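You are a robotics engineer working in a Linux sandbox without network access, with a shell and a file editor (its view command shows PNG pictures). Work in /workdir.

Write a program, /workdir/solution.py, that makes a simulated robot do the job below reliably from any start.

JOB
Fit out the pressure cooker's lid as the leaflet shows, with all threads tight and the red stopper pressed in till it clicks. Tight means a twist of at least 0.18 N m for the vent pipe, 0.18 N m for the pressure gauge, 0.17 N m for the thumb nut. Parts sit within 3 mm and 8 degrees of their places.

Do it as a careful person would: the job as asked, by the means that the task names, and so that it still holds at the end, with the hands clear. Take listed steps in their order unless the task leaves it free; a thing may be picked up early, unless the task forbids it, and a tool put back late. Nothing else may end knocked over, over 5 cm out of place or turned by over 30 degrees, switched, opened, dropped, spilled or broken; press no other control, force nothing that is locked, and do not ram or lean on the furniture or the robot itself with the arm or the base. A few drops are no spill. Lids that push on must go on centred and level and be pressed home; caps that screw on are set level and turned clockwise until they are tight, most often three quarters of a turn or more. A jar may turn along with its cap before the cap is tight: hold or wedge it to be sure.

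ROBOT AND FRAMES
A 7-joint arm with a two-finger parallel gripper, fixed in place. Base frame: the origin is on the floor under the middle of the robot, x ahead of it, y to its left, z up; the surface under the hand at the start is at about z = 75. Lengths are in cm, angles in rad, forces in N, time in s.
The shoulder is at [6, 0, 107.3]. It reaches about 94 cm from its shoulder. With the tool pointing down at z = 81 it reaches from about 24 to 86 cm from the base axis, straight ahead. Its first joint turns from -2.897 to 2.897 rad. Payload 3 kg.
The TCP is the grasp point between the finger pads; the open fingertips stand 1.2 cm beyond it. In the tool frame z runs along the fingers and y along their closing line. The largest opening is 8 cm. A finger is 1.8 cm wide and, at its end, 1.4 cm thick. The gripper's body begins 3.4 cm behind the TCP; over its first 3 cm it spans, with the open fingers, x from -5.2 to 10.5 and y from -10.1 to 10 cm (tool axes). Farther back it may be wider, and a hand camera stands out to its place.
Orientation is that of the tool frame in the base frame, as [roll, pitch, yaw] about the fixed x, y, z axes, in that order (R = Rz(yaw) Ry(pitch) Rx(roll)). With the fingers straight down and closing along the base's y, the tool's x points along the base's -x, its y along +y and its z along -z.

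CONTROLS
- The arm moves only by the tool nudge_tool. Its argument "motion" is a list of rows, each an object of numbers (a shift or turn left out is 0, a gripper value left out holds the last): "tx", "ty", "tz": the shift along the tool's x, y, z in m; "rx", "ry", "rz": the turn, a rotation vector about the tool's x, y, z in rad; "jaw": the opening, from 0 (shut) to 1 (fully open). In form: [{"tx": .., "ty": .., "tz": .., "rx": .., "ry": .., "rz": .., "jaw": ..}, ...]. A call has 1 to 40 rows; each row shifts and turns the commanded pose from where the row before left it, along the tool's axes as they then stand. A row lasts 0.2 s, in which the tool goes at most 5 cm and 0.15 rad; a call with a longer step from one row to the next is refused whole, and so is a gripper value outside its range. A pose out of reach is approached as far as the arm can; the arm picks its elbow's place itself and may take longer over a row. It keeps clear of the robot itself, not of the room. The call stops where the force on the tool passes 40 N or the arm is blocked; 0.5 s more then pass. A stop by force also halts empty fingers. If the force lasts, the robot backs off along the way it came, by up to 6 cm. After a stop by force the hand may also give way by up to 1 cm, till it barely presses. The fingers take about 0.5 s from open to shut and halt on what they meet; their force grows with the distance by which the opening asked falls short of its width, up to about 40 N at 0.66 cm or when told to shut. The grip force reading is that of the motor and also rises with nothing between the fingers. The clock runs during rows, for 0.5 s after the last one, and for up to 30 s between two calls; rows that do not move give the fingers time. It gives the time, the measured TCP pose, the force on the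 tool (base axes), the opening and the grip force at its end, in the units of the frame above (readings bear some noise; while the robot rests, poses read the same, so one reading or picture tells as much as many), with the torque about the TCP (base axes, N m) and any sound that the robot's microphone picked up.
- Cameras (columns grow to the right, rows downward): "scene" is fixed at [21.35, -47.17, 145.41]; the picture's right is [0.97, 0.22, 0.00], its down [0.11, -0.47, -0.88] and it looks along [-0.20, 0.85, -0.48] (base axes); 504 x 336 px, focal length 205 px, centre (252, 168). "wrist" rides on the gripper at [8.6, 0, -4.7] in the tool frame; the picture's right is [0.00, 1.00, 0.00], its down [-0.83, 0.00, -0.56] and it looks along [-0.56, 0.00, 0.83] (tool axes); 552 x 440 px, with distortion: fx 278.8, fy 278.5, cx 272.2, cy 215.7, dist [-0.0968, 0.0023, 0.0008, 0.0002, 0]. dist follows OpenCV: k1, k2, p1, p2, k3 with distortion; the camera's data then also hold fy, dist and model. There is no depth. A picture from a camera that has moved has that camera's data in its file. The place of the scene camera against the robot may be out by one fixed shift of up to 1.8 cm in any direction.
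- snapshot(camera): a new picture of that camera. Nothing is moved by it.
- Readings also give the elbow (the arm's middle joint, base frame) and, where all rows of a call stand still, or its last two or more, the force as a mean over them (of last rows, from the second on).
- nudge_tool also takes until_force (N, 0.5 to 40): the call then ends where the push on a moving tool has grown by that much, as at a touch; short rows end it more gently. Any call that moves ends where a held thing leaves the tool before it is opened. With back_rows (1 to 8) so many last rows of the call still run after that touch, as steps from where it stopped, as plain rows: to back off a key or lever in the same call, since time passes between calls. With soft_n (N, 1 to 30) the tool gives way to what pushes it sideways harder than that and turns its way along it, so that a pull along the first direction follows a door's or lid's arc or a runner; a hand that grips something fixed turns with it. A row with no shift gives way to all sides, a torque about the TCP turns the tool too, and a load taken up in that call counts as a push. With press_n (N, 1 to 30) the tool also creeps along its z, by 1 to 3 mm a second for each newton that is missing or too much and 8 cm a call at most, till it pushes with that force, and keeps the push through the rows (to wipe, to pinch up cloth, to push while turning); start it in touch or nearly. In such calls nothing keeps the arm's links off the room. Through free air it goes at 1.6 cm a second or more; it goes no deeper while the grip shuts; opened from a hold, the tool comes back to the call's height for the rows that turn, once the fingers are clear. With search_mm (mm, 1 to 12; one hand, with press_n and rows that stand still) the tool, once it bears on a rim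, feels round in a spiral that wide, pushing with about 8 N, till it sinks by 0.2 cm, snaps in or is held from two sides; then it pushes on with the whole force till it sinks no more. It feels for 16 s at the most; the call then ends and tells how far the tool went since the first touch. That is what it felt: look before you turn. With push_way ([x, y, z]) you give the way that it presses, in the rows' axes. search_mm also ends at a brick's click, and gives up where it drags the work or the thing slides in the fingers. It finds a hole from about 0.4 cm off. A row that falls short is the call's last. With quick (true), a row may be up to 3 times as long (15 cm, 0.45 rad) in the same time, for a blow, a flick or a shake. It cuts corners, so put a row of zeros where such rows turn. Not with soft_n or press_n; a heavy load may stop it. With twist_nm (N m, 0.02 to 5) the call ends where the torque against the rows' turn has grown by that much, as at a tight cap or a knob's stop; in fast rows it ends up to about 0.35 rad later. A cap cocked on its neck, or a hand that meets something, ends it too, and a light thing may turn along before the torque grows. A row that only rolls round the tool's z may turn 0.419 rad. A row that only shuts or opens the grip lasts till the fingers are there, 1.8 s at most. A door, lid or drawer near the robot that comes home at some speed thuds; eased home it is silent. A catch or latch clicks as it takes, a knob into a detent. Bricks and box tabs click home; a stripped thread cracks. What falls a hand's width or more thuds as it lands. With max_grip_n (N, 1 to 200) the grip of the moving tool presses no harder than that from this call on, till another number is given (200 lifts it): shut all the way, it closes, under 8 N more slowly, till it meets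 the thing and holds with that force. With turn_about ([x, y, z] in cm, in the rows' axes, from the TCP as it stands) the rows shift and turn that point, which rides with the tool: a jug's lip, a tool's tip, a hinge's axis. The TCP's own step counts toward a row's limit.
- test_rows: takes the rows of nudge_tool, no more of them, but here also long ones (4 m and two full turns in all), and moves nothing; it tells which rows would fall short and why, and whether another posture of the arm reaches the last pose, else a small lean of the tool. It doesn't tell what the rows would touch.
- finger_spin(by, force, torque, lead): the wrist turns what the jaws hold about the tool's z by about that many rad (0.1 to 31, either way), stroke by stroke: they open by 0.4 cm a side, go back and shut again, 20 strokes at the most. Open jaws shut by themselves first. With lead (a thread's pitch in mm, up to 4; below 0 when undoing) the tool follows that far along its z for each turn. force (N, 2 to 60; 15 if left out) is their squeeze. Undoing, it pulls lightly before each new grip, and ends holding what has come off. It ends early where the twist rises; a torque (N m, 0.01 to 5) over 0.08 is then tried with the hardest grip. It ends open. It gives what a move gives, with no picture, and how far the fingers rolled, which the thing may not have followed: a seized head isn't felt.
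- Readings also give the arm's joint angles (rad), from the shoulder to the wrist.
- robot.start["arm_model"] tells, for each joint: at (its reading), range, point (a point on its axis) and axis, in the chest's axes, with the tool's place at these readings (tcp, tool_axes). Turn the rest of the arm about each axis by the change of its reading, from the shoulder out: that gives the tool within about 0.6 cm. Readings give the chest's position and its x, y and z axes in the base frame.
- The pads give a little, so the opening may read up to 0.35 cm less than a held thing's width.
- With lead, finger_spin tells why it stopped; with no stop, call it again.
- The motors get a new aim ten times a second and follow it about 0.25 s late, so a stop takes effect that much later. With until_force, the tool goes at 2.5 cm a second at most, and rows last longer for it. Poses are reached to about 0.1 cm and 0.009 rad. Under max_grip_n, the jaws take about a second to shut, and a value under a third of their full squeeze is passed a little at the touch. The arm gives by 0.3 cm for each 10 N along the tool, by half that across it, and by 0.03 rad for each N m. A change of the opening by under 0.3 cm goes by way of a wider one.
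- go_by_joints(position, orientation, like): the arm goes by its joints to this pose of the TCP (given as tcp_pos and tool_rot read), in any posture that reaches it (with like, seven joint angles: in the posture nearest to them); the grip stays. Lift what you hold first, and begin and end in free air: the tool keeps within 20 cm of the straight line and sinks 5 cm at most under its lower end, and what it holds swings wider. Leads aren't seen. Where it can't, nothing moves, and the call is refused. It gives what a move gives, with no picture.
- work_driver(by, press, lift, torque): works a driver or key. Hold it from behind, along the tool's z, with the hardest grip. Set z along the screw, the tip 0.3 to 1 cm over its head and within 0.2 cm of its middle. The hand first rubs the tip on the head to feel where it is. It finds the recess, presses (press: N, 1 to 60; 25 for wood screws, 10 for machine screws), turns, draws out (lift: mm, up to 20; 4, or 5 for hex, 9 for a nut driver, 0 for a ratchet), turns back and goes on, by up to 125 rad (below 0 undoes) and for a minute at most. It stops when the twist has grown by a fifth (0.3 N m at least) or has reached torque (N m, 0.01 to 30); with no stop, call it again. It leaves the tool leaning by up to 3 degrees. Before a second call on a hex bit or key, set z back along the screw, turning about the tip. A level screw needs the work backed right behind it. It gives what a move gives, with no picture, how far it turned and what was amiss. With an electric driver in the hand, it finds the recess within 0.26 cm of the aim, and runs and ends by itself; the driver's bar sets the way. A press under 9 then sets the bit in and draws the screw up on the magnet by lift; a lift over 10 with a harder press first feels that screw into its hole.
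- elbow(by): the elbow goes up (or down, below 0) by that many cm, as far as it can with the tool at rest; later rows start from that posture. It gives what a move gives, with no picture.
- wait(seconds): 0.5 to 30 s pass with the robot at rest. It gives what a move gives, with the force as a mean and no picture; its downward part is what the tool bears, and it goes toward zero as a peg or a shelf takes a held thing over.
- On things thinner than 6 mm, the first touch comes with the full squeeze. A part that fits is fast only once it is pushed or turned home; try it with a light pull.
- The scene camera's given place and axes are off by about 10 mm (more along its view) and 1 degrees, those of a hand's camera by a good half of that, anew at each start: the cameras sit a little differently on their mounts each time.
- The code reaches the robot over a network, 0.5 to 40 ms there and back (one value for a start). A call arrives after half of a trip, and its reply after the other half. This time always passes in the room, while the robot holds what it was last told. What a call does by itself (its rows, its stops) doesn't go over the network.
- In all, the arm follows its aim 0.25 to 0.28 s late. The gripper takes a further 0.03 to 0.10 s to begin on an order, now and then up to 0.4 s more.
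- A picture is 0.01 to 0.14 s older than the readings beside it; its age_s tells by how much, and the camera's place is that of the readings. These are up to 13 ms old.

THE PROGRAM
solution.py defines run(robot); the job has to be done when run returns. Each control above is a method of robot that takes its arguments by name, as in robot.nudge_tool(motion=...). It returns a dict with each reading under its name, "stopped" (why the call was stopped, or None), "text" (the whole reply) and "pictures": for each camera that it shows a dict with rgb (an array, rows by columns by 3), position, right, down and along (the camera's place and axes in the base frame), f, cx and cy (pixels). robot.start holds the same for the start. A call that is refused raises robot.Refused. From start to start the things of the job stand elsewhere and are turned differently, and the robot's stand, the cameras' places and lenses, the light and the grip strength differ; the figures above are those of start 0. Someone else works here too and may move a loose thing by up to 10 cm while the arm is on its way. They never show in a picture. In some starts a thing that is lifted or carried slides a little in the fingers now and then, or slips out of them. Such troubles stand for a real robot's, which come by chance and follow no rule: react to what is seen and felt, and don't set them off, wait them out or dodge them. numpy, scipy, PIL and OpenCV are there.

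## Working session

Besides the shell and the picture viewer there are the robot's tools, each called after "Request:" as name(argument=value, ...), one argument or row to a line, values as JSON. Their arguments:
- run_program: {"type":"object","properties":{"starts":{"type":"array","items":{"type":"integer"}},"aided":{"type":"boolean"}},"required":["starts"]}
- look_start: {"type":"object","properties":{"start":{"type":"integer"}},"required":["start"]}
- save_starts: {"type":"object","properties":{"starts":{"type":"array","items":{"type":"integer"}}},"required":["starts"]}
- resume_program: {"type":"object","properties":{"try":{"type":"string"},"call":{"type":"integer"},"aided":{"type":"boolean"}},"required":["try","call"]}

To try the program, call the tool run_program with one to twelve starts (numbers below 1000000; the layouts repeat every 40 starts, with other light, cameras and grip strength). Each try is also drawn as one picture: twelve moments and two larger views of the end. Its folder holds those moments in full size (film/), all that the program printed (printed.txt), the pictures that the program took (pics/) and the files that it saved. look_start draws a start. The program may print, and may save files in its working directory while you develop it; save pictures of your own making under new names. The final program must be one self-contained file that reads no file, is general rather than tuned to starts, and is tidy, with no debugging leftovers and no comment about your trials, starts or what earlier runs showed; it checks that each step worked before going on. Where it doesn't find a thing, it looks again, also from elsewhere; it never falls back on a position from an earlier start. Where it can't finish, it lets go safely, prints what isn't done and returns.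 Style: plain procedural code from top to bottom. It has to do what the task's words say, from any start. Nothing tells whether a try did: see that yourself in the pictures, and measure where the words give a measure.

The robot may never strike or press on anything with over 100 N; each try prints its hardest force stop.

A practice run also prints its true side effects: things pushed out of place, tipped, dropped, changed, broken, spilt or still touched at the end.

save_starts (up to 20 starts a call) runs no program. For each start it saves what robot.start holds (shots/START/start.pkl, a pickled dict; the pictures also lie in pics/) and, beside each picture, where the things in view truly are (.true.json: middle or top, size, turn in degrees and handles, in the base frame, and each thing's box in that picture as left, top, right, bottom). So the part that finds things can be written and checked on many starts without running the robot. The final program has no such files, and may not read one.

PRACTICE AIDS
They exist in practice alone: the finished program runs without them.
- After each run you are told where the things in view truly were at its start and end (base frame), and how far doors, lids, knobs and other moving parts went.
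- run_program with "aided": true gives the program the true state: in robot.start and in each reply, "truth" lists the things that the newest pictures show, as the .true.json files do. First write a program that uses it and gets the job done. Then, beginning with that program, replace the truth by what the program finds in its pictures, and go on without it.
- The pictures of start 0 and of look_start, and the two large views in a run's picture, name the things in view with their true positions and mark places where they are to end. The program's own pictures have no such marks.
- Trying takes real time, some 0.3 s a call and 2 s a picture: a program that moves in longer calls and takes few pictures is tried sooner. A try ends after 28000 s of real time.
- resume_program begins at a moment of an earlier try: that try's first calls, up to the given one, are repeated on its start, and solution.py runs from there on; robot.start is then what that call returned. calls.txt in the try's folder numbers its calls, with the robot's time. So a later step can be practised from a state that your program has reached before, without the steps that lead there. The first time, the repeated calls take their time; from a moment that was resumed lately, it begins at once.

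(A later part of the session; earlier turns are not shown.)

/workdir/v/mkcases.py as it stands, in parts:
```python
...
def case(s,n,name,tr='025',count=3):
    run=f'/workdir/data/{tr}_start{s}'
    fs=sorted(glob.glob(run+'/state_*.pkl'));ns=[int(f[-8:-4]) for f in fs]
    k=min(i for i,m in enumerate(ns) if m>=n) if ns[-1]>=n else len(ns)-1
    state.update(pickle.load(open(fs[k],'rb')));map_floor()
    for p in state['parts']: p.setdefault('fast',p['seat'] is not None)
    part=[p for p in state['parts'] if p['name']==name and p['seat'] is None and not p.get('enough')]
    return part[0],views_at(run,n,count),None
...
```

```bash
cd /workdir && cp -rn runs/035_* data/; for s in 290 301 309; do echo == $s; sed -n '/===== heat shield/,$p' runs/035_start$s/notes.txt | cut -c1-170 | head -64; done
```

```text
== 290
[590] ===== heat shield t 1204 clock 872.3
[602] close heat shield 0.69 [ 49.99 -27.49  77.18] 0.72
[602] CHECK heat shield 0 err 0.02 tilt 1 0 [50.0, -27.5, 77.2] -94.0
[602] grasp (True, True, array([-1.49,  0.  ,  0.7 ]), 8, 8, 4.56, array([-1.82,  6.37]))
[605] still there 0.9
[607] gripped 3.15 3.16 [-0.01 -0.01 -0.01]
[611] DROPPED heat shield 0.7 [51.81 -6.62 85.53]
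[611] ===== heat shield t 1231 clock 911.2
[620] close heat shield 0.74 [51.94 -5.03 79.18] 0.53
[620] CHECK heat shield 1 err 0.05 tilt 1 0 [51.9, -5.0, 79.2] -101.0
[620] grasp (True, False, array([-1.49,  0.  ,  1.2 ]), 8, 8, 4.56, array([-1.81,  6.96]))
[623] still there 0.9
[625] gripped 3.12 3.16 [ 0.03  0.07 -0.01]
[626] set down (array([ 61.11, -29.61,  77.17]), 0, 8, array([-1.85, 11.64]))
[629] put at [-0.   -0.04  0.01]
[631] ===== heat shield t 1297 clock 958.6
[640] close heat shield 0.73 [ 61.74 -28.15  76.18] 1.02
[640] CHECK heat shield 1 err 0.07 tilt 1 0 [61.7, -28.2, 76.2] -112.0
[640] grasp (True, True, array([0. , 0. , 0.9]), 0, 0, 4.56, array([-1.66, 11.21]))
[643] still there 0.88
[645] gripped 3.11 3.16 [-0.    0.06  0.04]
[649] DROPPED heat shield 0.72 [51.6  -3.62 85.88]
[649] ===== heat shield t 1322 clock 991.4
[658] close heat shield 0.71 [53.62 -4.35 79.66] 162.06
[658] CHECK heat shield 2 err 0.07 tilt 162 162 [53.6, -4.4, 79.7] -106.0
[658] grasp (False, False, array([-2.94,  0.  ,  0.55]), 162, 0, np.float64(7.1), array([-1.25,  7.21]))
[662] still there 0.77
[664] gripped 3.25 5.7 [ 0.05 -0.16 -0.08]
[666] set down (array([ 61.16, -29.82,  84.38]), 131, 50, array([-0.87,  9.94]))
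[668] put at [-0.04 -0.11  2.7 ]
[670] ===== heat shield t 1454 clock 1052.0
[680] close heat shield 0.37 [ 61.37 -35.54  76.16] 1.24
[689] nearby heat shield 0.7
[699] close heat shield 0.69 [ 61.64 -38.06  76.18] 0.58
[699] CHECK heat shield 2 err 0.08 tilt 1 180 [61.7, -38.1, 76.2] -83.0
[699] grasp (True, True, array([0. , 0. , 0.9]), 0, 0, 4.56, array([-2.3 , 12.34]))
[703] still there 0.75
[705] gripped 3.14 3.16 [-0.02  0.02  0.01]
[709] DROPPED heat shield 0.63 [54.07 -6.7  85.83]
[709] ===== heat shield t 1552 clock 1128.2
[718] close heat shield 0.77 [52.91 -7.39 80.37] 89.85
[718] CHECK heat shield 3 err 0.03 tilt 90 90 [52.9, -7.4, 80.4] -90.0
[718] grasp (False, False, array([ 0.  , -0.  ,  0.55]), 90, 0, np.float64(2.4), array([-1.73,  7.72]))
[721] still there 0.91
[723] gripped 0.78 1.0 [ 0.03  0.01 -0.  ]
[724] set down (array([ 60.13, -28.53,  82.45]), 89, 50, array([-2.47,  8.44]))
[727] put at [0.03 0.08 0.05]
[729] ===== heat shield t 1588 clock 1167.9
[738] close heat shield 0.33 [ 59.65 -28.13  80.36] 68.76
[747] nearby heat shield 0.38
[780] leaflet 0.51 [78.93 -7.56] -73.7
[780] surveyed for heat shield 0.4
[789] close heat shield 0.31 [ 63.4  -49.07  76.41] 77.81
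[798] nearby heat shield 0.32
[831] leaflet 0.49 [78.93 -7.56] -73.7
[831] surveyed for heat shield 0.39
[841] close heat shield 0.18 [ 57.27 -59.6   75.93] 19.16
[850] nearby heat shield 0.21
[883] leaflet 0.5 [78.93 -7.56] -73.7
[883] surveyed for heat shield 0.35
[892] close heat shield 0.29 [ 66.08 -49.09  76.67] 99.84
[901] nearby heat shield 0.31
[901] CHECK heat shield 3 LOST
[902] Not done: these parts are not seated and fast: heat shield, handle, thumb nut, thumb nut, weight.
== 301
[482] ===== heat shield t 1035 clock 726.1
[493] close heat shield 0.73 [73.72  6.51 77.19] 0.28
[493] CHECK heat shield 0 err 0.03 tilt 0 0 [73.7, 6.5, 77.2] -47.0
[493] grasp (True, False, array([3. , 0. , 0.9]), 0, 0, 4.56, array([-2.2 , 12.81]))
[496] still there 0.9
[498] gripped 3.17 3.16 [ 0.07  0.08 -0.07]
[499] set down (array([75.49, 13.45, 77.21]), 2, 2, array([-2.13,  9.46]))
[501] put at [ 0.    0.04 -0.02]
[503] ===== heat shield t 1079 clock 773.6
[512] close heat shield 0.72 [77.65 11.29 76.2 ] 0.54
[512] CHECK heat shield 0 err 0.05 tilt 1 0 [77.6, 11.3, 76.2] -45.0
[512] grasp (True, False, array([3. , 0. , 0.9]), 0, 0, 4.56, array([-2.17,  8.96]))
[515] still there 0.89
[517] gripped 3.13 3.16 [-0.01 -0.06 -0.06]
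[518] set down (array([75.55, 13.39, 77.22]), 2, 2, array([-2.13,  9.41]))
[520] put at [0.09 0.02 0.06]
[522] ===== heat shield t 1135 clock 818.9
[531] close heat shield 0.74 [77.82 11.22 76.2 ] 0.69
[531] CHECK heat shield 0 err 0.08 tilt 1 0 [77.8, 11.3, 76.2] -45.0
[531] grasp (True, False, array([3. , 0. , 0.9]), 0, 0, 4.56, array([-2.17,  8.81]))
[534] still there 0.91
[536] gripped 3.15 3.16 [-0.07 -0.03  0.02]
[537] set down (array([75.62, 13.31, 77.09]), 0, 0, array([-2.17,  8.88]))
[539] put at [-0.09 -0.09  0.02]
[541] ===== heat shield t 1179 clock 862.2
[550] close heat shield 0.74 [77.58 11.13 76.19] 0.57
[550] CHECK heat shield 0 err 0.07 tilt 1 0 [77.6, 11.2, 76.2] -45.0
[550] grasp (True, False, array([3. , 0. , 0.9]), 0, 0, 4.56, array([-2.17,  9.06]))
[553] still there 0.87
[555] gripped 3.12 3.16 [-0.05 -0.03 -0.05]
[556] set down (array([75.61, 13.32, 77.07]), 0, 0, array([-2.17,  8.89]))
[558] put at [ 0.03 -0.09 -0.04]
[560] ===== heat shield t 1243 clock 906.8
[569] close heat shield 0.73 [77.85 11.16 76.19] 0.87
[569] CHECK heat shield 0 err 0.07 tilt 1 0 [77.8, 11.2, 76.2] -45.0
[569] grasp (True, False, array([3. , 0. , 0.9]), 0, 0, 4.56, array([-2.18,  8.8 ]))
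[572] still there 0.89
[574] gripped 3.12 3.16 [ 0.04  0.06 -0.03]
[575] set down (array([75.55, 13.39, 77.07]), 0, 0, array([-2.17,  8.94]))
[577] put at [ 0.11  0.03 -0.03]
[579] ===== heat shield t 1293 clock 951.4
[588] close heat shield 0.74 [77.83 11.25 76.21] 0.62
[588] CHECK heat shield 0 err 0.06 tilt 1 0 [77.8, 11.3, 76.2] -45.0
[588] grasp (True, False, array([3. , 0. , 0.9]), 0, 0, 4.56, array([-2.17,  8.8 ]))
[591] still there 0.87
[593] gripped 3.15 3.16 [-0.03  0.04 -0.  ]
[594] set down (array([75.6 , 13.34, 77.07]), 0, 0, array([-2.17,  8.9 ]))
[596] put at [0.09 0.04 0.05]
[598] ===== heat shield t 1367 clock 997.0
[607] close heat shield 0.73 [77.79 11.3  76.2 ] 0.66
[607] CHECK heat shield 0 err 0.01 tilt 1 0 [77.8, 11.3, 76.2] -45.0
[607] grasp (True, False, array([3. , 0. , 0.9]), 0, 0, 4.56, array([-2.17,  8.83]))
[611] still there 0.9
[613] gripped 3.12 3.16 [ 0.07  0.06 -0.05]
[614] set down (array([75.53, 13.41, 77.07]), 0, 0, array([-2.17,  8.95]))
[617] put at [ 0.06  0.08 -0.03]
[619] ===== heat shield t 1440 clock 1044.0
[628] close heat shield 0.75 [77.78 11.32 76.19] 0.54
[628] CHECK heat shield 0 err 0.03 tilt 1 0 [77.8, 11.3, 76.2] -45.0
[628] grasp (True, False, array([3. , 0. , 0.9]), 0, 0, 4.56, array([-2.17,  8.84]))
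[632] still there 0.88
[634] gripped 3.13 3.16 [0.04 0.03 0.05]
[635] set down (array([75.54, 13.39, 77.12]), 0, 0, array([-2.17,  8.95]))
[637] put at [ 0.01  0.13 -0.  ]
== 309
[636] ===== heat shield t 1142 clock 871.4
[646] close heat shield 0.74 [71.09 13.78 77.24] 0.43
[646] CHECK heat shield 0 err 0.05 tilt 0 0 [71.1, 13.8, 77.2] -45.0
[646] grasp (True, True, array([0. , 0. , 0.9]), 0, 0, 4.56, array([-2.15, 12.93]))
[649] still there 0.88
[651] gripped 3.13 3.16 [ 0.1   0.03 -0.06]
[655] DROPPED heat shield 0.23 [65.32 21.71 83.3 ]
[655] ===== heat shield t 1174 clock 909.9
[664] close heat shield 0.73 [65.7  21.81 76.73] 4.19
[664] CHECK heat shield 1 err 0.03 tilt 4 4 [65.7, 21.8, 76.7] -138.0
[664] grasp (True, True, array([1.49, 0.  , 0.7 ]), 8, 8, 4.56, array([-0.46,  8.86]))
[667] still there 0.87
[669] gripped 3.16 3.16 [-0.02  0.05 -0.06]
[673] DROPPED heat shield 0.34 [62.98 21.83 82.17]
[673] ===== heat shield t 1202 clock 942.3
[682] close heat shield 0.75 [61.74 21.62 75.41] 0.64
[682] CHECK heat shield 2 err 0.09 tilt 1 0 [61.7, 21.7, 75.4] -136.0
[682] grasp None
[682] ===== heat shield t 1326 clock 953.9
[691] close heat shield 0.76 [61.73 21.64 75.41] 0.61
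[691] CHECK heat shield 2 err 0.07 tilt 1 0 [61.7, 21.7, 75.4] -136.0
[691] grasp None
[691] ===== heat shield t 1503 clock 994.6
[700] close heat shield 0.75 [61.76 21.64 75.42] 0.87
[700] CHECK heat shield 2 err 0.08 tilt 1 0 [61.7, 21.7, 75.4] -136.0
[700] grasp None
[700] ===== heat shield t 1624 clock 1035.4
[709] close heat shield 0.76 [61.75 21.63 75.41] 0.45
[709] CHECK heat shield 2 err 0.09 tilt 0 0 [61.7, 21.7, 75.4] -136.0
[709] grasp None
[709] ===== heat shield t 1693 clock 1076.1
[718] close heat shield 0.77 [61.74 21.64 75.43] 0.71
[718] CHECK heat shield 2 err 0.08 tilt 1 0 [61.7, 21.7, 75.4] -136.0
[718] grasp None
[718] ===== heat shield t 1765 clock 1116.9
[727] close heat shield 0.76 [61.74 21.64 75.42] 0.75
[727] CHECK heat shield 2 err 0.08 tilt 1 0 [61.7, 21.7, 75.4] -136.0
[727] grasp None
[727] ===== heat shield t 1826 clock 1157.6
[736] close heat shield 0.76 [61.73 21.64 75.43] 0.58
[736] CHECK heat shield 2 err 0.07 tilt 1 0 [61.7, 21.7, 75.4] -136.0
[736] grasp None
[736] ===== heat shield t 1890 clock 1198.3
[745] close heat shield 0.75 [61.76 21.64 75.43] 0.56
[745] CHECK heat shield 2 err 0.09 tilt 1 0 [61.7, 21.7, 75.4] -136.0
[745] grasp None
[745] ===== heat shield t 1948 clock 1239.1
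[754] close heat shield 0.76 [61.76 21.65 75.43] 0.13
[754] CHECK heat shield 2 err 0.08 tilt 0 0 [61.7, 21.7, 75.4] -136.0
[754] grasp None
[754] ===== heat shield t 2006 clock 1279.8
[763] close heat shield 0.75 [61.74 21.65 75.41] 0.24
[763] CHECK heat shield 2 err 0.07 tilt 0 0 [61.7, 21.7, 75.4] -136.0
[763] grasp None
[763] ===== heat shield t 2062 clock 1320.5
[772] close heat shield 0.75 [61.75 21.63 75.42] 0.53
[772] CHECK heat shield 2 err 0.09 tilt 1 0 [61.7, 21.7, 75.4] -136.0
[772] grasp None
[772] ===== heat shield t 2120 clock 1361.3
[781] close heat shield 0.77 [61.74 21.64 75.42] 0.84
[781] CHECK heat shield 2 err 0.08 tilt 1 0 [61.7, 21.7, 75.4] -136.0
[781] grasp None
[781] ===== heat shield t 2173 clock 1402.0
[790] close heat shield 0.77 [61.73 21.64 75.42] 0.52
```

```bash
cd /workdir && for f in runs/035_start*/notes.txt; do echo "== $f $(tail -1 $f | cut -c1-60)"; grep -h "screwed\|broke off\|STOP\|lift failed\|pick failed\|fell short" $f | cut -c1-130; done
```

```text
== runs/035_start280/notes.txt [1061] END t 2229 cpu 227 clock 1759.2 rss 348 vm
[381] screwed [0.26 0.28 0.28 0.3  0.32] 32.45
[440] screwed [0.42] 20.65
[969] screwed [0.4] 37.8
[1001] screwed [0.38] 39.2
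== runs/035_start282/notes.txt [835] END t 1704 cpu 177 clock 1512.8 rss 346 vm
[166] screwed [0.4] 20.65
[235] broke off 4.73 [ 0.2  0.  -0. ] [0.51, -0.1, 0.13]
[240] broke off 4.64 [ 0.2 -0.1 -0. ] [0.74, -0.19, 0.3]
[246] broke off 4.69 [-0.2 -0.3  0. ] [-0.67, 0.1, 0.24]
[252] broke off 4.65 [-2.6 -2.8  0. ] [-0.47, 0.13, 0.4]
[257] broke off 4.66 [ 4.4 -1.3 -0. ] [0.51, -0.11, 0.36]
[266] screwed [0.48] 35.4
[741] screwed [0.4] 37.8
[775] screwed [0.4] 39.1
== runs/035_start286/notes.txt [1096] END t 2320 cpu 228 clock 1726.6 rss 344 vm
[325] screwed [0.25 0.32 0.3  0.3 ] 29.5
[416] broke off 4.7 [ 1.8  1.2 -0. ] [0.41, -0.11, 0.29]
[421] broke off 4.68 [ 1.8  0.8 -0. ] [-0.48, 0.23, 0.47]
[429] screwed [0.43] 26.55
[992] screwed [0.31 0.32 0.26 0.3 ] 42.0
[1017] screwed [0.42] 37.75
== runs/035_start290/notes.txt [902] END t 2065 cpu 399 clock 1595.1 rss 346 vm
[380] screwed [0.22 0.26 0.26 0.26 0.31] 32.45
[495] broke off 4.67 [-0.1 -1.   0. ] [0.12, -0.4, 0.51]
[501] screwed [0.22 0.39] 23.6
== runs/035_start291/notes.txt [959] END t 2033 cpu 185 clock 1604.4 rss 349 vm
[299] screwed [0.32 0.34 0.34] 26.55
[360] screwed [0.42] 20.65
[842] screwed [0.41] 39.15
[900] screwed [0.37 0.42] 38.8
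== runs/035_start294/notes.txt [1110] END t 2135 cpu 223 clock 1899.8 rss 345 vm
[288] screwed [0.38 0.34 0.34] 26.55
[495] broke off 4.66 [-0.6  0.2  0. ] [-0.51, 0.08, 0.05]
[502] broke off 4.72 [ 1.2 -0.1  0. ] [0.57, -0.2, 0.28]
[508] broke off 4.68 [-0.8 -3.2  0. ] [-0.46, 0.13, 0.52]
[513] broke off 4.67 [-2.  -6.7  0. ] [0.55, -0.26, 0.48]
[521] screwed [0.52] 32.45
[724] STOP stopped in row 12: the held thing left the tool; the commanded pose is now the measured one
[1010] screwed [0.41] 37.7
[1052] screwed [0.43] 39.1
== runs/035_start299/notes.txt [990] END t 2057 cpu 202 clock 1615.6 rss 343 vm
[324] screwed [0.32 0.28 0.29 0.29] 29.5
[395] broke off 4.66 [ 0.9  2.5 -0. ] [-0.33, 0.19, 0.41]
[398] broke off 4.72 [-1.8 -3.7  0. ] [-0.4, 0.15, 0.48]
[403] broke off 4.67 [-0.6 -3.9  0. ] [0.58, -0.07, 0.36]
[412] screwed [0.42] 29.5
[897] screwed [0.28 0.4 ] 39.2
[932] screwed [0.4] 39.2
== runs/035_start301/notes.txt [840] END t 1952 cpu 319 clock 1549.7 rss 347 vm
[329] screwed [0.28 0.28 0.31 0.3 ] 29.5
[400] broke off 4.68 [-0.9 -1.6  0. ] [-0.55, 0.3, 0.17]
[407] broke off 4.69 [-0.7  0.3  0. ] [-0.44, 0.24, 0.32]
[417] screwed [0.4] 26.55
== runs/035_start306/notes.txt [1346] END t 2488 cpu 183 clock 1887.7 rss 339 vm
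[465] screwed [0.26 0.22 0.22 0.22 0.24 0.21 0.24 0.24] 41.3
[525] screwed [0.38] 20.65
[1100] screwed [0.31 0.24 0.29 0.26] 41.85
[1255] screwed [0.32 0.29 0.24 0.26] 42.4
== runs/035_start309/notes.txt [818] END t 2410 cpu 740 clock 1597.6 rss 346 vm
[502] screwed [0.22 0.22 0.2  0.21 0.2  0.22 0.19 0.22] 41.3
[568] screwed [0.41] 20.65
== runs/035_start311/notes.txt [1346] END t 2522 cpu 210 clock 1936.9 rss 343 vm
[461] screwed [0.2  0.23 0.21 0.24 0.22 0.23 0.24 0.2 ] 41.3
[594] broke off 4.74 [ 0.6 -1.6  0. ] [-0.28, 0.23, 0.46]
[601] screwed [0.17 0.43] 23.6
[799] pick failed [-0.06  0.    1.37] 3.53
[1142] screwed [0.32 0.26 0.3  0.28] 39.15
[1290] screwed [0.31 0.26 0.3  0.32] 40.4
== runs/035_start315/notes.txt [1131] END t 2189 cpu 203 clock 1773.1 rss 347 vm
[352] screwed [0.25 0.27 0.26 0.28 0.25] 32.45
[377] STOP stopped in row 7: the held thing left the tool; the commanded pose is now the measured one
[440] broke off 4.71 [-0.7 -2.1  0. ] [-0.13, 0.45, 0.08]
[445] broke off 4.67 [-2.3 -2.5  0. ] [-0.14, 0.45, 0.3]
[454] screwed [0.52] 26.55
[576] fell short [81.23 24.46 84.3 ] [83.46 25.62 84.48] [-1.1  -4.95]
[577] fell short [81.23 24.46 84.3 ] [83.35 25.52 84.5 ] [-1.1  -4.95]
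[578] fell short [81.23 24.46 84.3 ] [83.15 25.42 84.48] [-1.1  -4.95]
[688] STOP stopped in row 6: the held thing left the tool; the commanded pose is now the measured one
[689] lift failed [ 0.04 -0.14  2.5 ] 0.01
[1047] screwed [0.36 0.31 0.32] 40.6
[1073] screwed [0.39] 36.25
```

```bash
cd /workdir && grep -h HEARD runs/035_start*/notes.txt | sed 's/^\[[0-9]*\]//' | sort | uniq -c; cat > v/t_v.py <<'E'
exec(open('/workdir/v/mkcases.py').read())
ims=[]
for s,n in [(309,682),(290,718),(290,738)]:
    part,vs,_=case(s,n,'heat shield','035')
    ims.append(np.hstack([v['rgb'] for v in vs]))
cv2.imwrite('/workdir/v/a.png',np.vstack(ims)[...,::-1])
E
python v/t_v.py; grep -A6 "===== heat" data/02[2-4]_start21/notes.txt | cut -c1-170 | head -30
```

```text
     12  HEARD ['heard: snap']
[281] ===== heat shield t 702 clock 516.5
[292] close heat shield 0.74 [73.63  6.55 77.24] 0.48
[292] grasp (False, False, array([ 0.35, -0.  ,  0.8 ]), 0, 0, np.float64(8.0), array([-1.94, 12.08]))
[296] still there 0.84
[298] gripped 3.15 6.6 [ 0.02  0.03 -0.04]
[299] set down (array([77.41, 11.45, 77.3 ]), 2, 3, array([-1.84,  7.3 ]))
[302] put at [ 0.07 -0.   -0.14]
[304] ===== heat shield t 762 clock 572.7
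[314] close heat shield 0.75 [77.66 10.86 76.26] 0.27
[314] grasp (True, True, array([0. , 0. , 0.9]), 0, 0, 4.56, array([-1.79,  7.34]))
[317] still there 0.88
[319] gripped 3.09 3.16 [ 0.05 -0.03  0.08]
[323] held heat shield 0.79 0.85 [ 0.05  0.03 -0.03] [0.   0.12 0.05]
[323] lid 0.57 [-0.05 -0.05 -0.  ] 0.19
```

View /workdir/v/a.png

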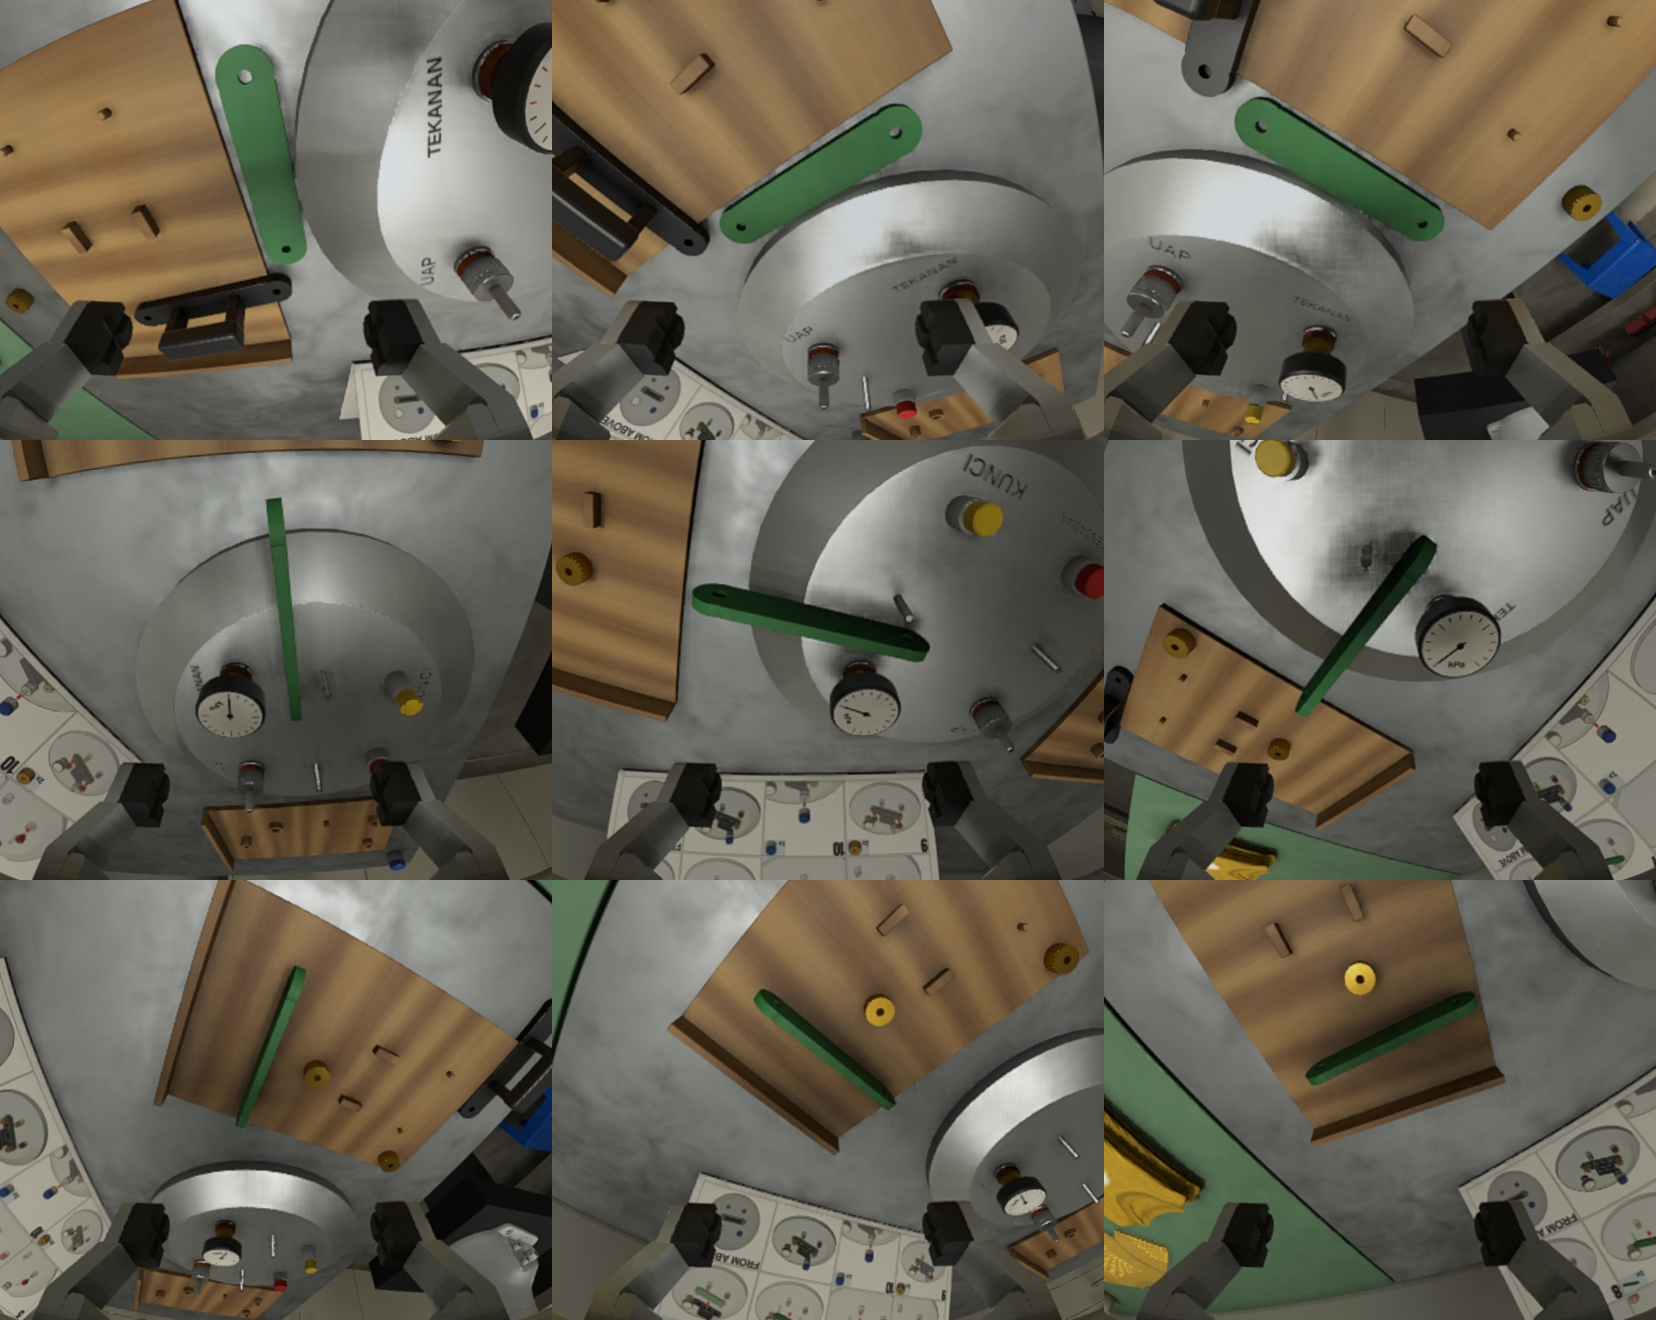

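```bash
cd /workdir; ls; wc -l src/*; cat src/s50_plan.py
```

```text
data
pics
runs
shots
solution.py
src
start0
tools
v
    54 src/s10_const.py
   164 src/s20_shapes.py
   108 src/s25_models.py
   151 src/s30_see.py
    97 src/s32_match.py
   185 src/s34_search.py
   177 src/s36_world.py
   197 src/s40_arm.py
   278 src/s50_plan.py
   210 src/s60_look.py
   383 src/s70_work.py
  2004 total


# ---------------------------------------------------------------- planning

def box_points(box, gap):
    low, high = np.array(box, float)
    ticks = [np.linspace(a, b, int((b - a) / gap) + 2) for a, b in zip(low, high)]
    points = np.stack(np.meshgrid(*ticks), axis=-1).reshape(-1, 3)
    return points[np.any((points[:, :2] == low[:2]) | (points[:, :2] == high[:2]), axis=1) | (points[:, 2] == high[2])]


@functools.cache
def finger_points(opening):
    boxes = finger_boxes(opening)
    boxes[:2, 1, 2] = FINGER_TIP
    return np.vstack([box_points(box, 0.33 if i < 2 else 0.45) for i, box in enumerate(boxes)])


@functools.cache
def hand_points():
    axis = {"at": np.zeros(2), "half": np.zeros(2)}
    return np.vstack([box_points(box, 1.3) for box in HAND_BOXES] + [ring_of(axis, *ring, 44) for ring in HAND_RINGS])


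def gap_under(tools, points, heights):
    """For each pose of the tool, the least height of these points of it over the map."""
    gaps = [np.zeros(0)]
    for some in np.array_split(tools, len(tools) // 400 + 1):
        places = points @ some[:, :3, :3].transpose(0, 2, 1) + some[:, None, :3, 3]
        gaps.append((places[..., 2] - ground_at(heights, places)).min(axis=1))
    return np.concatenate(gaps)


def gap_under_arm(tools, heights):
    """The least height of the hand's body, the wrist and the forearm over the map, less what they should keep."""
    wrist, forearm, _, _ = posture(tools)
    balls = (wrist[:, None] - np.array([0, 8, 16])[:, None] * forearm[:, None])[:, :, None] + 4 * CROSS
    under_arm = (balls[..., 2] - ground_at(heights, balls)).min(axis=(1, 2))
    return np.minimum(gap_under(tools, hand_points(), heights) - 0.3, under_arm - ARM_RADIUS)


def obstacles(without=None):
    """The map of heights with all loose parts on it."""
    return heights_of([part for part in others(without) if part["seat"] is None], state["floor"])


def strain(tools):
    """A cost for each pose of the tool that grows toward the arm's limits, and is endless beyond them."""
    _, _, roll, slack = posture(tools)
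    cost = 0.12 * (roll + WRIST_MIDDLE) ** 2 + 0.5 * np.maximum(2.5 - slack, 0)
    return np.where((slack > 0.3) & (tools[..., 2, 2] < -0.55), cost, np.inf)


def room_for(tools, width, opening, maps):
    """How far over each pose the fingers must stay as they open and shut, and a cost for coming close to things."""
    fine, coarse = maps
    fingers = np.minimum(*(gap_under(tools, finger_points(span), fine) for span in (width, opening)))
    hand = gap_under_arm(tools, coarse)
    beside = gap_under(tools, finger_points(opening), coarse)
    crowding = np.clip(0.15 - beside, 0, 0.8) + 0.5 * np.clip(0.8 - hand, 0, 1)
    return np.maximum(np.maximum(FINGER_GAP - fingers, -hand), 0), crowding


def maps_of(heights):
    return widened(heights, 0.15), widened(heights, 0.75)


def offsets_of(name):
    """How far along itself from its middle a part can be gripped."""
    return np.arange(-6, 6.1, 1.5) if name == "heat shield" else [0]


@functools.cache
def holds_of(name):
    """Ways to hold a part: its pose in the tool's frame, its width there, and a cost."""
    holds = []
    for height, half, width, across in PARTS[name]["grips"]:
        for lean in np.radians(np.arange(-180, 180, 7.5)):
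            axes = turn([0, lean, 0]) @ DOWN @ turn([0, 0, across])
            for aside in (0, -0.35, 0.35, -0.65, 0.65) if abs(lean) > 0.2 else (0,):
                for depth in (0.25, 0.45, 0.6, 0.75, 0.9, 1.0):
                    line = [aside, 0, depth] + np.outer(np.linspace(-half, half, 21), axes[:, 2])
                    covered = 2 * half * np.mean((np.abs(line[:, 0]) < 0.85) & (np.abs(line[:, 2] - 0.18) < 1))
                    cost = (max(1.2 - covered, 0) + 1.6 * aside ** 2 + 0.2 * abs(aside)
                            + 1.2 * abs(lean) + 0.6 * depth ** 2 + 0.1 * across)
                    held = pose_of(axes, [aside, 0, depth] - height * axes[:, 2])
                    holds += [(held @ upright([along, 0, 0]), width, cost + 0.4 * abs(along))
                              for along in offsets_of(name) if covered > 0.42 and not (aside and along)]
    return holds


def spins_of(name):
    """The turns about its own axis that leave a part the same."""
    count = 32 if PARTS[name]["round"] else 2
    return np.array([upright(np.zeros(3), yaw) for yaw in np.arange(count) * 2 * np.pi / count])


def tidied(name, pose):
    """The same part, stood straight if it nearly is; a round one with its y axis level."""
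    middle, axis = middle_of(name, pose), pose[:3, 2]
    axes = turn_between(axis, np.sign(axis[2]) * UP) @ pose[:3, :3] if abs(axis[2]) > 0.997 else pose[:3, :3]
    if PARTS[name]["round"]:
        level = unit(np.cross(UP, axes[:, 2] if abs(axis[2]) <= 0.997 else heading(bearing_of(middle))))
        axes = np.column_stack([np.cross(level, axes[:, 2]), level, axes[:, 2]])
    return pose_of(axes, middle - axes @ ball_of(SHAPES[name])[0])


def turned_over(name, pose):
    axes = pose[:3, :3] @ DOWN
    return pose_of(axes, middle_of(name, pose) - axes @ ball_of(SHAPES[name])[0])


def seat_of(part):
    return state["lid"] @ upright([*part["place"], PARTS[part["name"]]["seat"]])


def plan_strokes(part):
    """For a threaded part: the tool's pose, in the seat's frame, from which it can roll farthest, and that angle."""
    height, _, width, _ = PARTS[part["name"]]["grips"][0]
    place, step = outof(seat_of(part), max(height + STROKE_DEPTH, FINGER_TIP + STROKE_GAP / 2) * UP), 0.05
    rolls = np.arange(0.25 - WRIST_TRAVEL, WRIST_TRAVEL - 0.25, step) - WRIST_MIDDLE
    tools = np.array([hand_down(place, bearing_of(place) - roll) for roll in rolls])
    free = (room_for(tools, width, width + STROKE_GAP, maps_of(obstacles(part)))[0] == 0) & np.isfinite(strain(tools))
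    free &= np.roll(free, 3) & np.roll(free, -3)
    count = round(LONGEST_STROKE / step)
    spans = np.array([step * (np.cumprod(free[first:first + count]).sum() - 1) for first in range(len(rolls))])
    best = np.argmax(spans - 0.1 * np.abs(rolls + spans / 2 + WRIST_MIDDLE))
    debug("strokes", rolls[best], spans[best])  # DEV
    return np.linalg.inv(seat_of(part)) @ tools[best], max(spans[best], 0.5)


def plan_seat(part, held, width, maps, near=None):
    """The best pose of the tool with the part seated, how far over it the hand must stay, and the cost."""
    facts = PARTS[part["name"]]
    lean = np.arccos(np.clip(-held[2, 2], -1, 1))
    off_centre = np.hypot(*into(held, np.zeros(3))[:2]) > 1.4
    if off_centre or lean > (0.1 if facts["twist"] else 1.2 if facts["round"] else 0.5):
        return None, 0.0, np.inf
    spins = spins_of(part["name"])
    if facts["twist"]:
        spins = upright(np.zeros(3), yaw_of(rolled(part["strokes"][0], 0.1)) + np.pi)[None]
    tools = seat_of(part) @ spins @ np.linalg.inv(held)
    short, crowding = room_for(tools, width, width + STROKE_GAP, maps)
    costs = np.where(short <= facts["fall"] + facts["thread"], strain(tools) + 0.5 * crowding + 1.5 * short, np.inf)
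    if near is not None:
        costs += 0.3 * Rotation.from_matrix(near[:3, :3].T @ tools[:, :3, :3]).magnitude()
    return tools[costs.argmin()], short[costs.argmin()], costs.min()


def set_downs(name, held, width):
    """Poses of the tool that put a held part on level ground at the origin, and their costs, the best first."""
    tools = np.array([pose_of(turn([0, lean, 0]) @ DOWN, np.zeros(3)) for lean in np.radians(np.arange(-50, 51, 2.5))])
    poses = tools @ held
    low = (np.vstack(pieces_of(SHAPES[name])) @ poses[:, 2, :3].T + poses[:, 2, 3]).min(axis=0)
    hand = np.minimum((finger_points(width) @ tools[:, 2, :3].T).min(axis=0) - FINGER_GAP,
                      (hand_points() @ tools[:, 2, :3].T).min(axis=0) - 0.4)
    drop = np.maximum(low - hand + 0.02, 0)
    tools[:, :3, 3] = -poses[:, :3, 3] * [1, 1, 0] + np.outer(drop - low, UP)
    costs = 4 * np.arccos(np.clip(poses[:, 2, 2], -1, 1)) + 3 * drop
    order = [i for i in np.argsort(costs) if drop[i] < 0.5]
    return tools[order], costs[order]


def neat_grasps(name, pose):
    """Grasps with the pads flat on a part's sides: the tool's poses, the hold, its width and its cost."""
    alike = [pose, turned_over(name, pose)] if PARTS[name]["flips"] and name != "thumb nut" else [pose]
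    poses = np.concatenate([same @ spins_of(name) for same in alike])
    return [(poses @ np.linalg.inv(held), held, width, cost) for held, width, cost in holds_of(name)]


def rough_grasps(name, pose):
    """Grasps from any side, good enough to fetch a part from where no neat one reaches."""
    corners, grasps = outof(pose, np.vstack(pieces_of(SHAPES[name]))), []
    for yaw, along in itertools.product(np.arange(40) * np.pi / 20, offsets_of(name)):
        across, bulk = heading(yaw + np.pi / 2), outof(pose, [along, 0, PARTS[name]["grips"][0][0]])
        spans = (corners - bulk) @ across
        width, slant = round(np.ptp(spans), 1), abs(pose[:3, 2] @ across)
        middle = bulk + across * (spans.max() + spans.min()) / 2
        for lean in np.radians(np.arange(-55, 56, 5)) if width < WIDEST - 0.7 else ():
            axes = turn([0, 0, yaw]) @ turn([0, lean, 0]) @ DOWN
            for aside, depth in itertools.product((0,) if along else (0, -0.35, 0.35, -0.65, 0.65), (0.55, 0.8, 1.0)):
                tool = pose_of(axes, middle - axes @ [aside, 0, depth])
                cost = 4 * slant * np.sqrt(1 - slant ** 2) + slant + 0.5 * abs(lean) + 2 * abs(aside) + depth
                grasps.append((tool[None], np.linalg.inv(tool) @ pose, width, cost + 0.4 * abs(along)))
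    return grasps


def best_grasp(part, grasps, neat, graze=0.0):
    """Of these grasps, the best to take the part straight to its seat, or else to set it down most upright."""
    maps, with_part = maps_of(obstacles(part)), maps_of(obstacles())
    best, limit = None, np.inf
    for tools, held, width, cost in sorted(grasps, key=lambda grasp: grasp[3]):
        if cost > limit:
            break
        costs = cost + strain(tools)
        for failed in part["tried"]:
            costs += 1.5 * (np.einsum("nij,ij->n", tools[:, :3, :3], failed[:3, :3]) > 2.8)
        tools, costs = tools[costs < limit], costs[costs < limit]
        for margin, extra in ((1.4, 0), (0.8, 0.6), (2.4, 0.8)) if len(tools) else ():
            opening = min(width + margin, WIDEST)
            short, crowding = room_for(tools, width, opening, maps)
            short = np.maximum(short, room_for(tools, opening, opening, with_part)[0])
            totals = np.where(short <= graze, costs + crowding + extra + 10 * short, np.inf)
            if totals.min() < limit:
                direct = plan_seat(part, held, width, maps)[2] if neat else np.inf
                onward = min([direct, *(REGRASP_COST + set_downs(part["name"], held, width)[1])]) if neat else 0
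                if totals.min() + onward < limit:
                    limit = totals.min() + onward
                    best = {"tool": tools[totals.argmin()], "held": held, "width": width, "opening": opening,
                            "neat": neat, "direct": onward == direct}
                break
    return best


def plan_grasp(part):
    """A neat grasp, else a rough one, else a neat one for which a fingertip may have to touch the ground."""
    name, pose = part["name"], tidied(part["name"], part["pose"])
    neat = neat_grasps(name, pose)
    return (best_grasp(part, neat, True) or best_grasp(part, rough_grasps(name, pose), False)
            or best_grasp(part, neat, True, 0.3))


def cost_of_regrasp(name, poses, heights):
    """For parts that will fall on their sides: how hard it is to take them up again, leaning toward their tops."""
    tops = np.arctan2(poses[:, 1, 2], poses[:, 0, 2])
    lying = np.array([upright(pose[:3, 3], top) for pose, top in zip(poses, tops)]).reshape(-1, 4, 4)
    tools = lying @ pose_of(turn([0, 0.8, 0]) @ DOWN, [PARTS[name]["grips"][0][0], 0, 1])
    return np.minimum(strain(tools) - 3 * np.minimum(gap_under_arm(tools, heights), 0), 3)


def plan_set_down(part, held, width):
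    """The pose of the tool that puts the held part down, as upright as can be, on a clear and level spot."""
    name, heights = part["name"], obstacles(part)
    maps = maps_of(heights)
    uneven = [widened(heights, reach) + widened(-heights, reach) > 0.1 for reach in (1.5, 3)]
    spots = grid_about(state["lid"][:3, 3], 50, 2)
    spots[:, 2] = ground_at(heights, spots)
    inset = np.array([cv2.pointPolygonTest(state["top"], spot[:2].tolist(), True) for spot in spots])
    spots = spots[(inset > 4) & (spots[:, 2] < state["table"] + 1) & ~ground_at(uneven[0], spots)]
    spots = spots[[abs(range_of(spot) - 55) < 19 for spot in spots]]
    places = np.array([upright(spot, yaw) for spot in spots for yaw in np.arange(16) * np.pi / 8]).reshape(-1, 4, 4)
    way = 0.015 * np.linalg.norm(places[:, :2, 3] - state["tool"][:2, 3], axis=1)
    best, limit = None, np.inf
    for tool, cost in zip(*set_downs(name, held, width)):
        if cost + 0.7 > limit:
            break
        base = outof(tool @ held, skin_of(name)[::40]) @ places[:, :3, :3].transpose(0, 2, 1) + places[:, None, :3, 3]
        near, far = (ground_at(mask, base).mean(axis=1) for mask in uneven)
        tools = places @ tool
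        costs = np.where(near == 0, cost + strain(tools) + way + 2 * far, np.inf)
        if tilt_of(tool @ held) > 0.45:
            costs[costs < limit] += cost_of_regrasp(name, tools[costs < limit] @ held, maps[1])
        order = np.argsort(costs)[:min(400, np.count_nonzero(costs < limit))]
        short, crowding = room_for(tools[order], width, min(width + 1.4, WIDEST), maps)
        costs = np.where(short == 0, costs[order] + crowding, np.inf)
        if len(costs) and costs.min() < limit:
            best, limit = tools[order[costs.argmin()]], costs.min()
    return best


def lifts_for(tools, opening):
    """How far each pose of the tool must be raised to pass well over everything, with what it holds."""
    grip = state["grip"]
    heights = np.maximum(widened(obstacles(grip and grip["part"]), 1.2), state["table"] + CLUTTER)
    points = np.vstack([finger_points(round(span, 1)) for span in (opening, state["opening"])])
    if grip:
        points = np.vstack([points, outof(grip["held"], skin_of(grip["part"]["name"])[::15])])
    return np.maximum(np.maximum(1.3 - gap_under(tools, points, heights), 0.8 - gap_under_arm(tools, heights)), 0)


def route_to(goal, opening):
    """Poses that lead to the goal through free air: those straight up, and those across and straight down."""
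    line = np.array([state["aim"], *line_of(state["aim"], goal, 3.0)])
    apart = np.abs(np.subtract.outer(*[np.arange(len(line))] * 2))
    lifts = np.max(lifts_for(line, opening) - 1.6 * np.maximum(apart - 1, 0), axis=1).clip(0)
    up, down = (np.linspace(0, lift, int(np.ceil(lift / 2.5)) + 1) for lift in lifts[[0, -1]])
    return ([raised(line[0], lift) for lift in up[1:]],
            [raised(pose, lift) for pose, lift in zip(line, lifts)] + [raised(goal, lift) for lift in down[::-1]])
```

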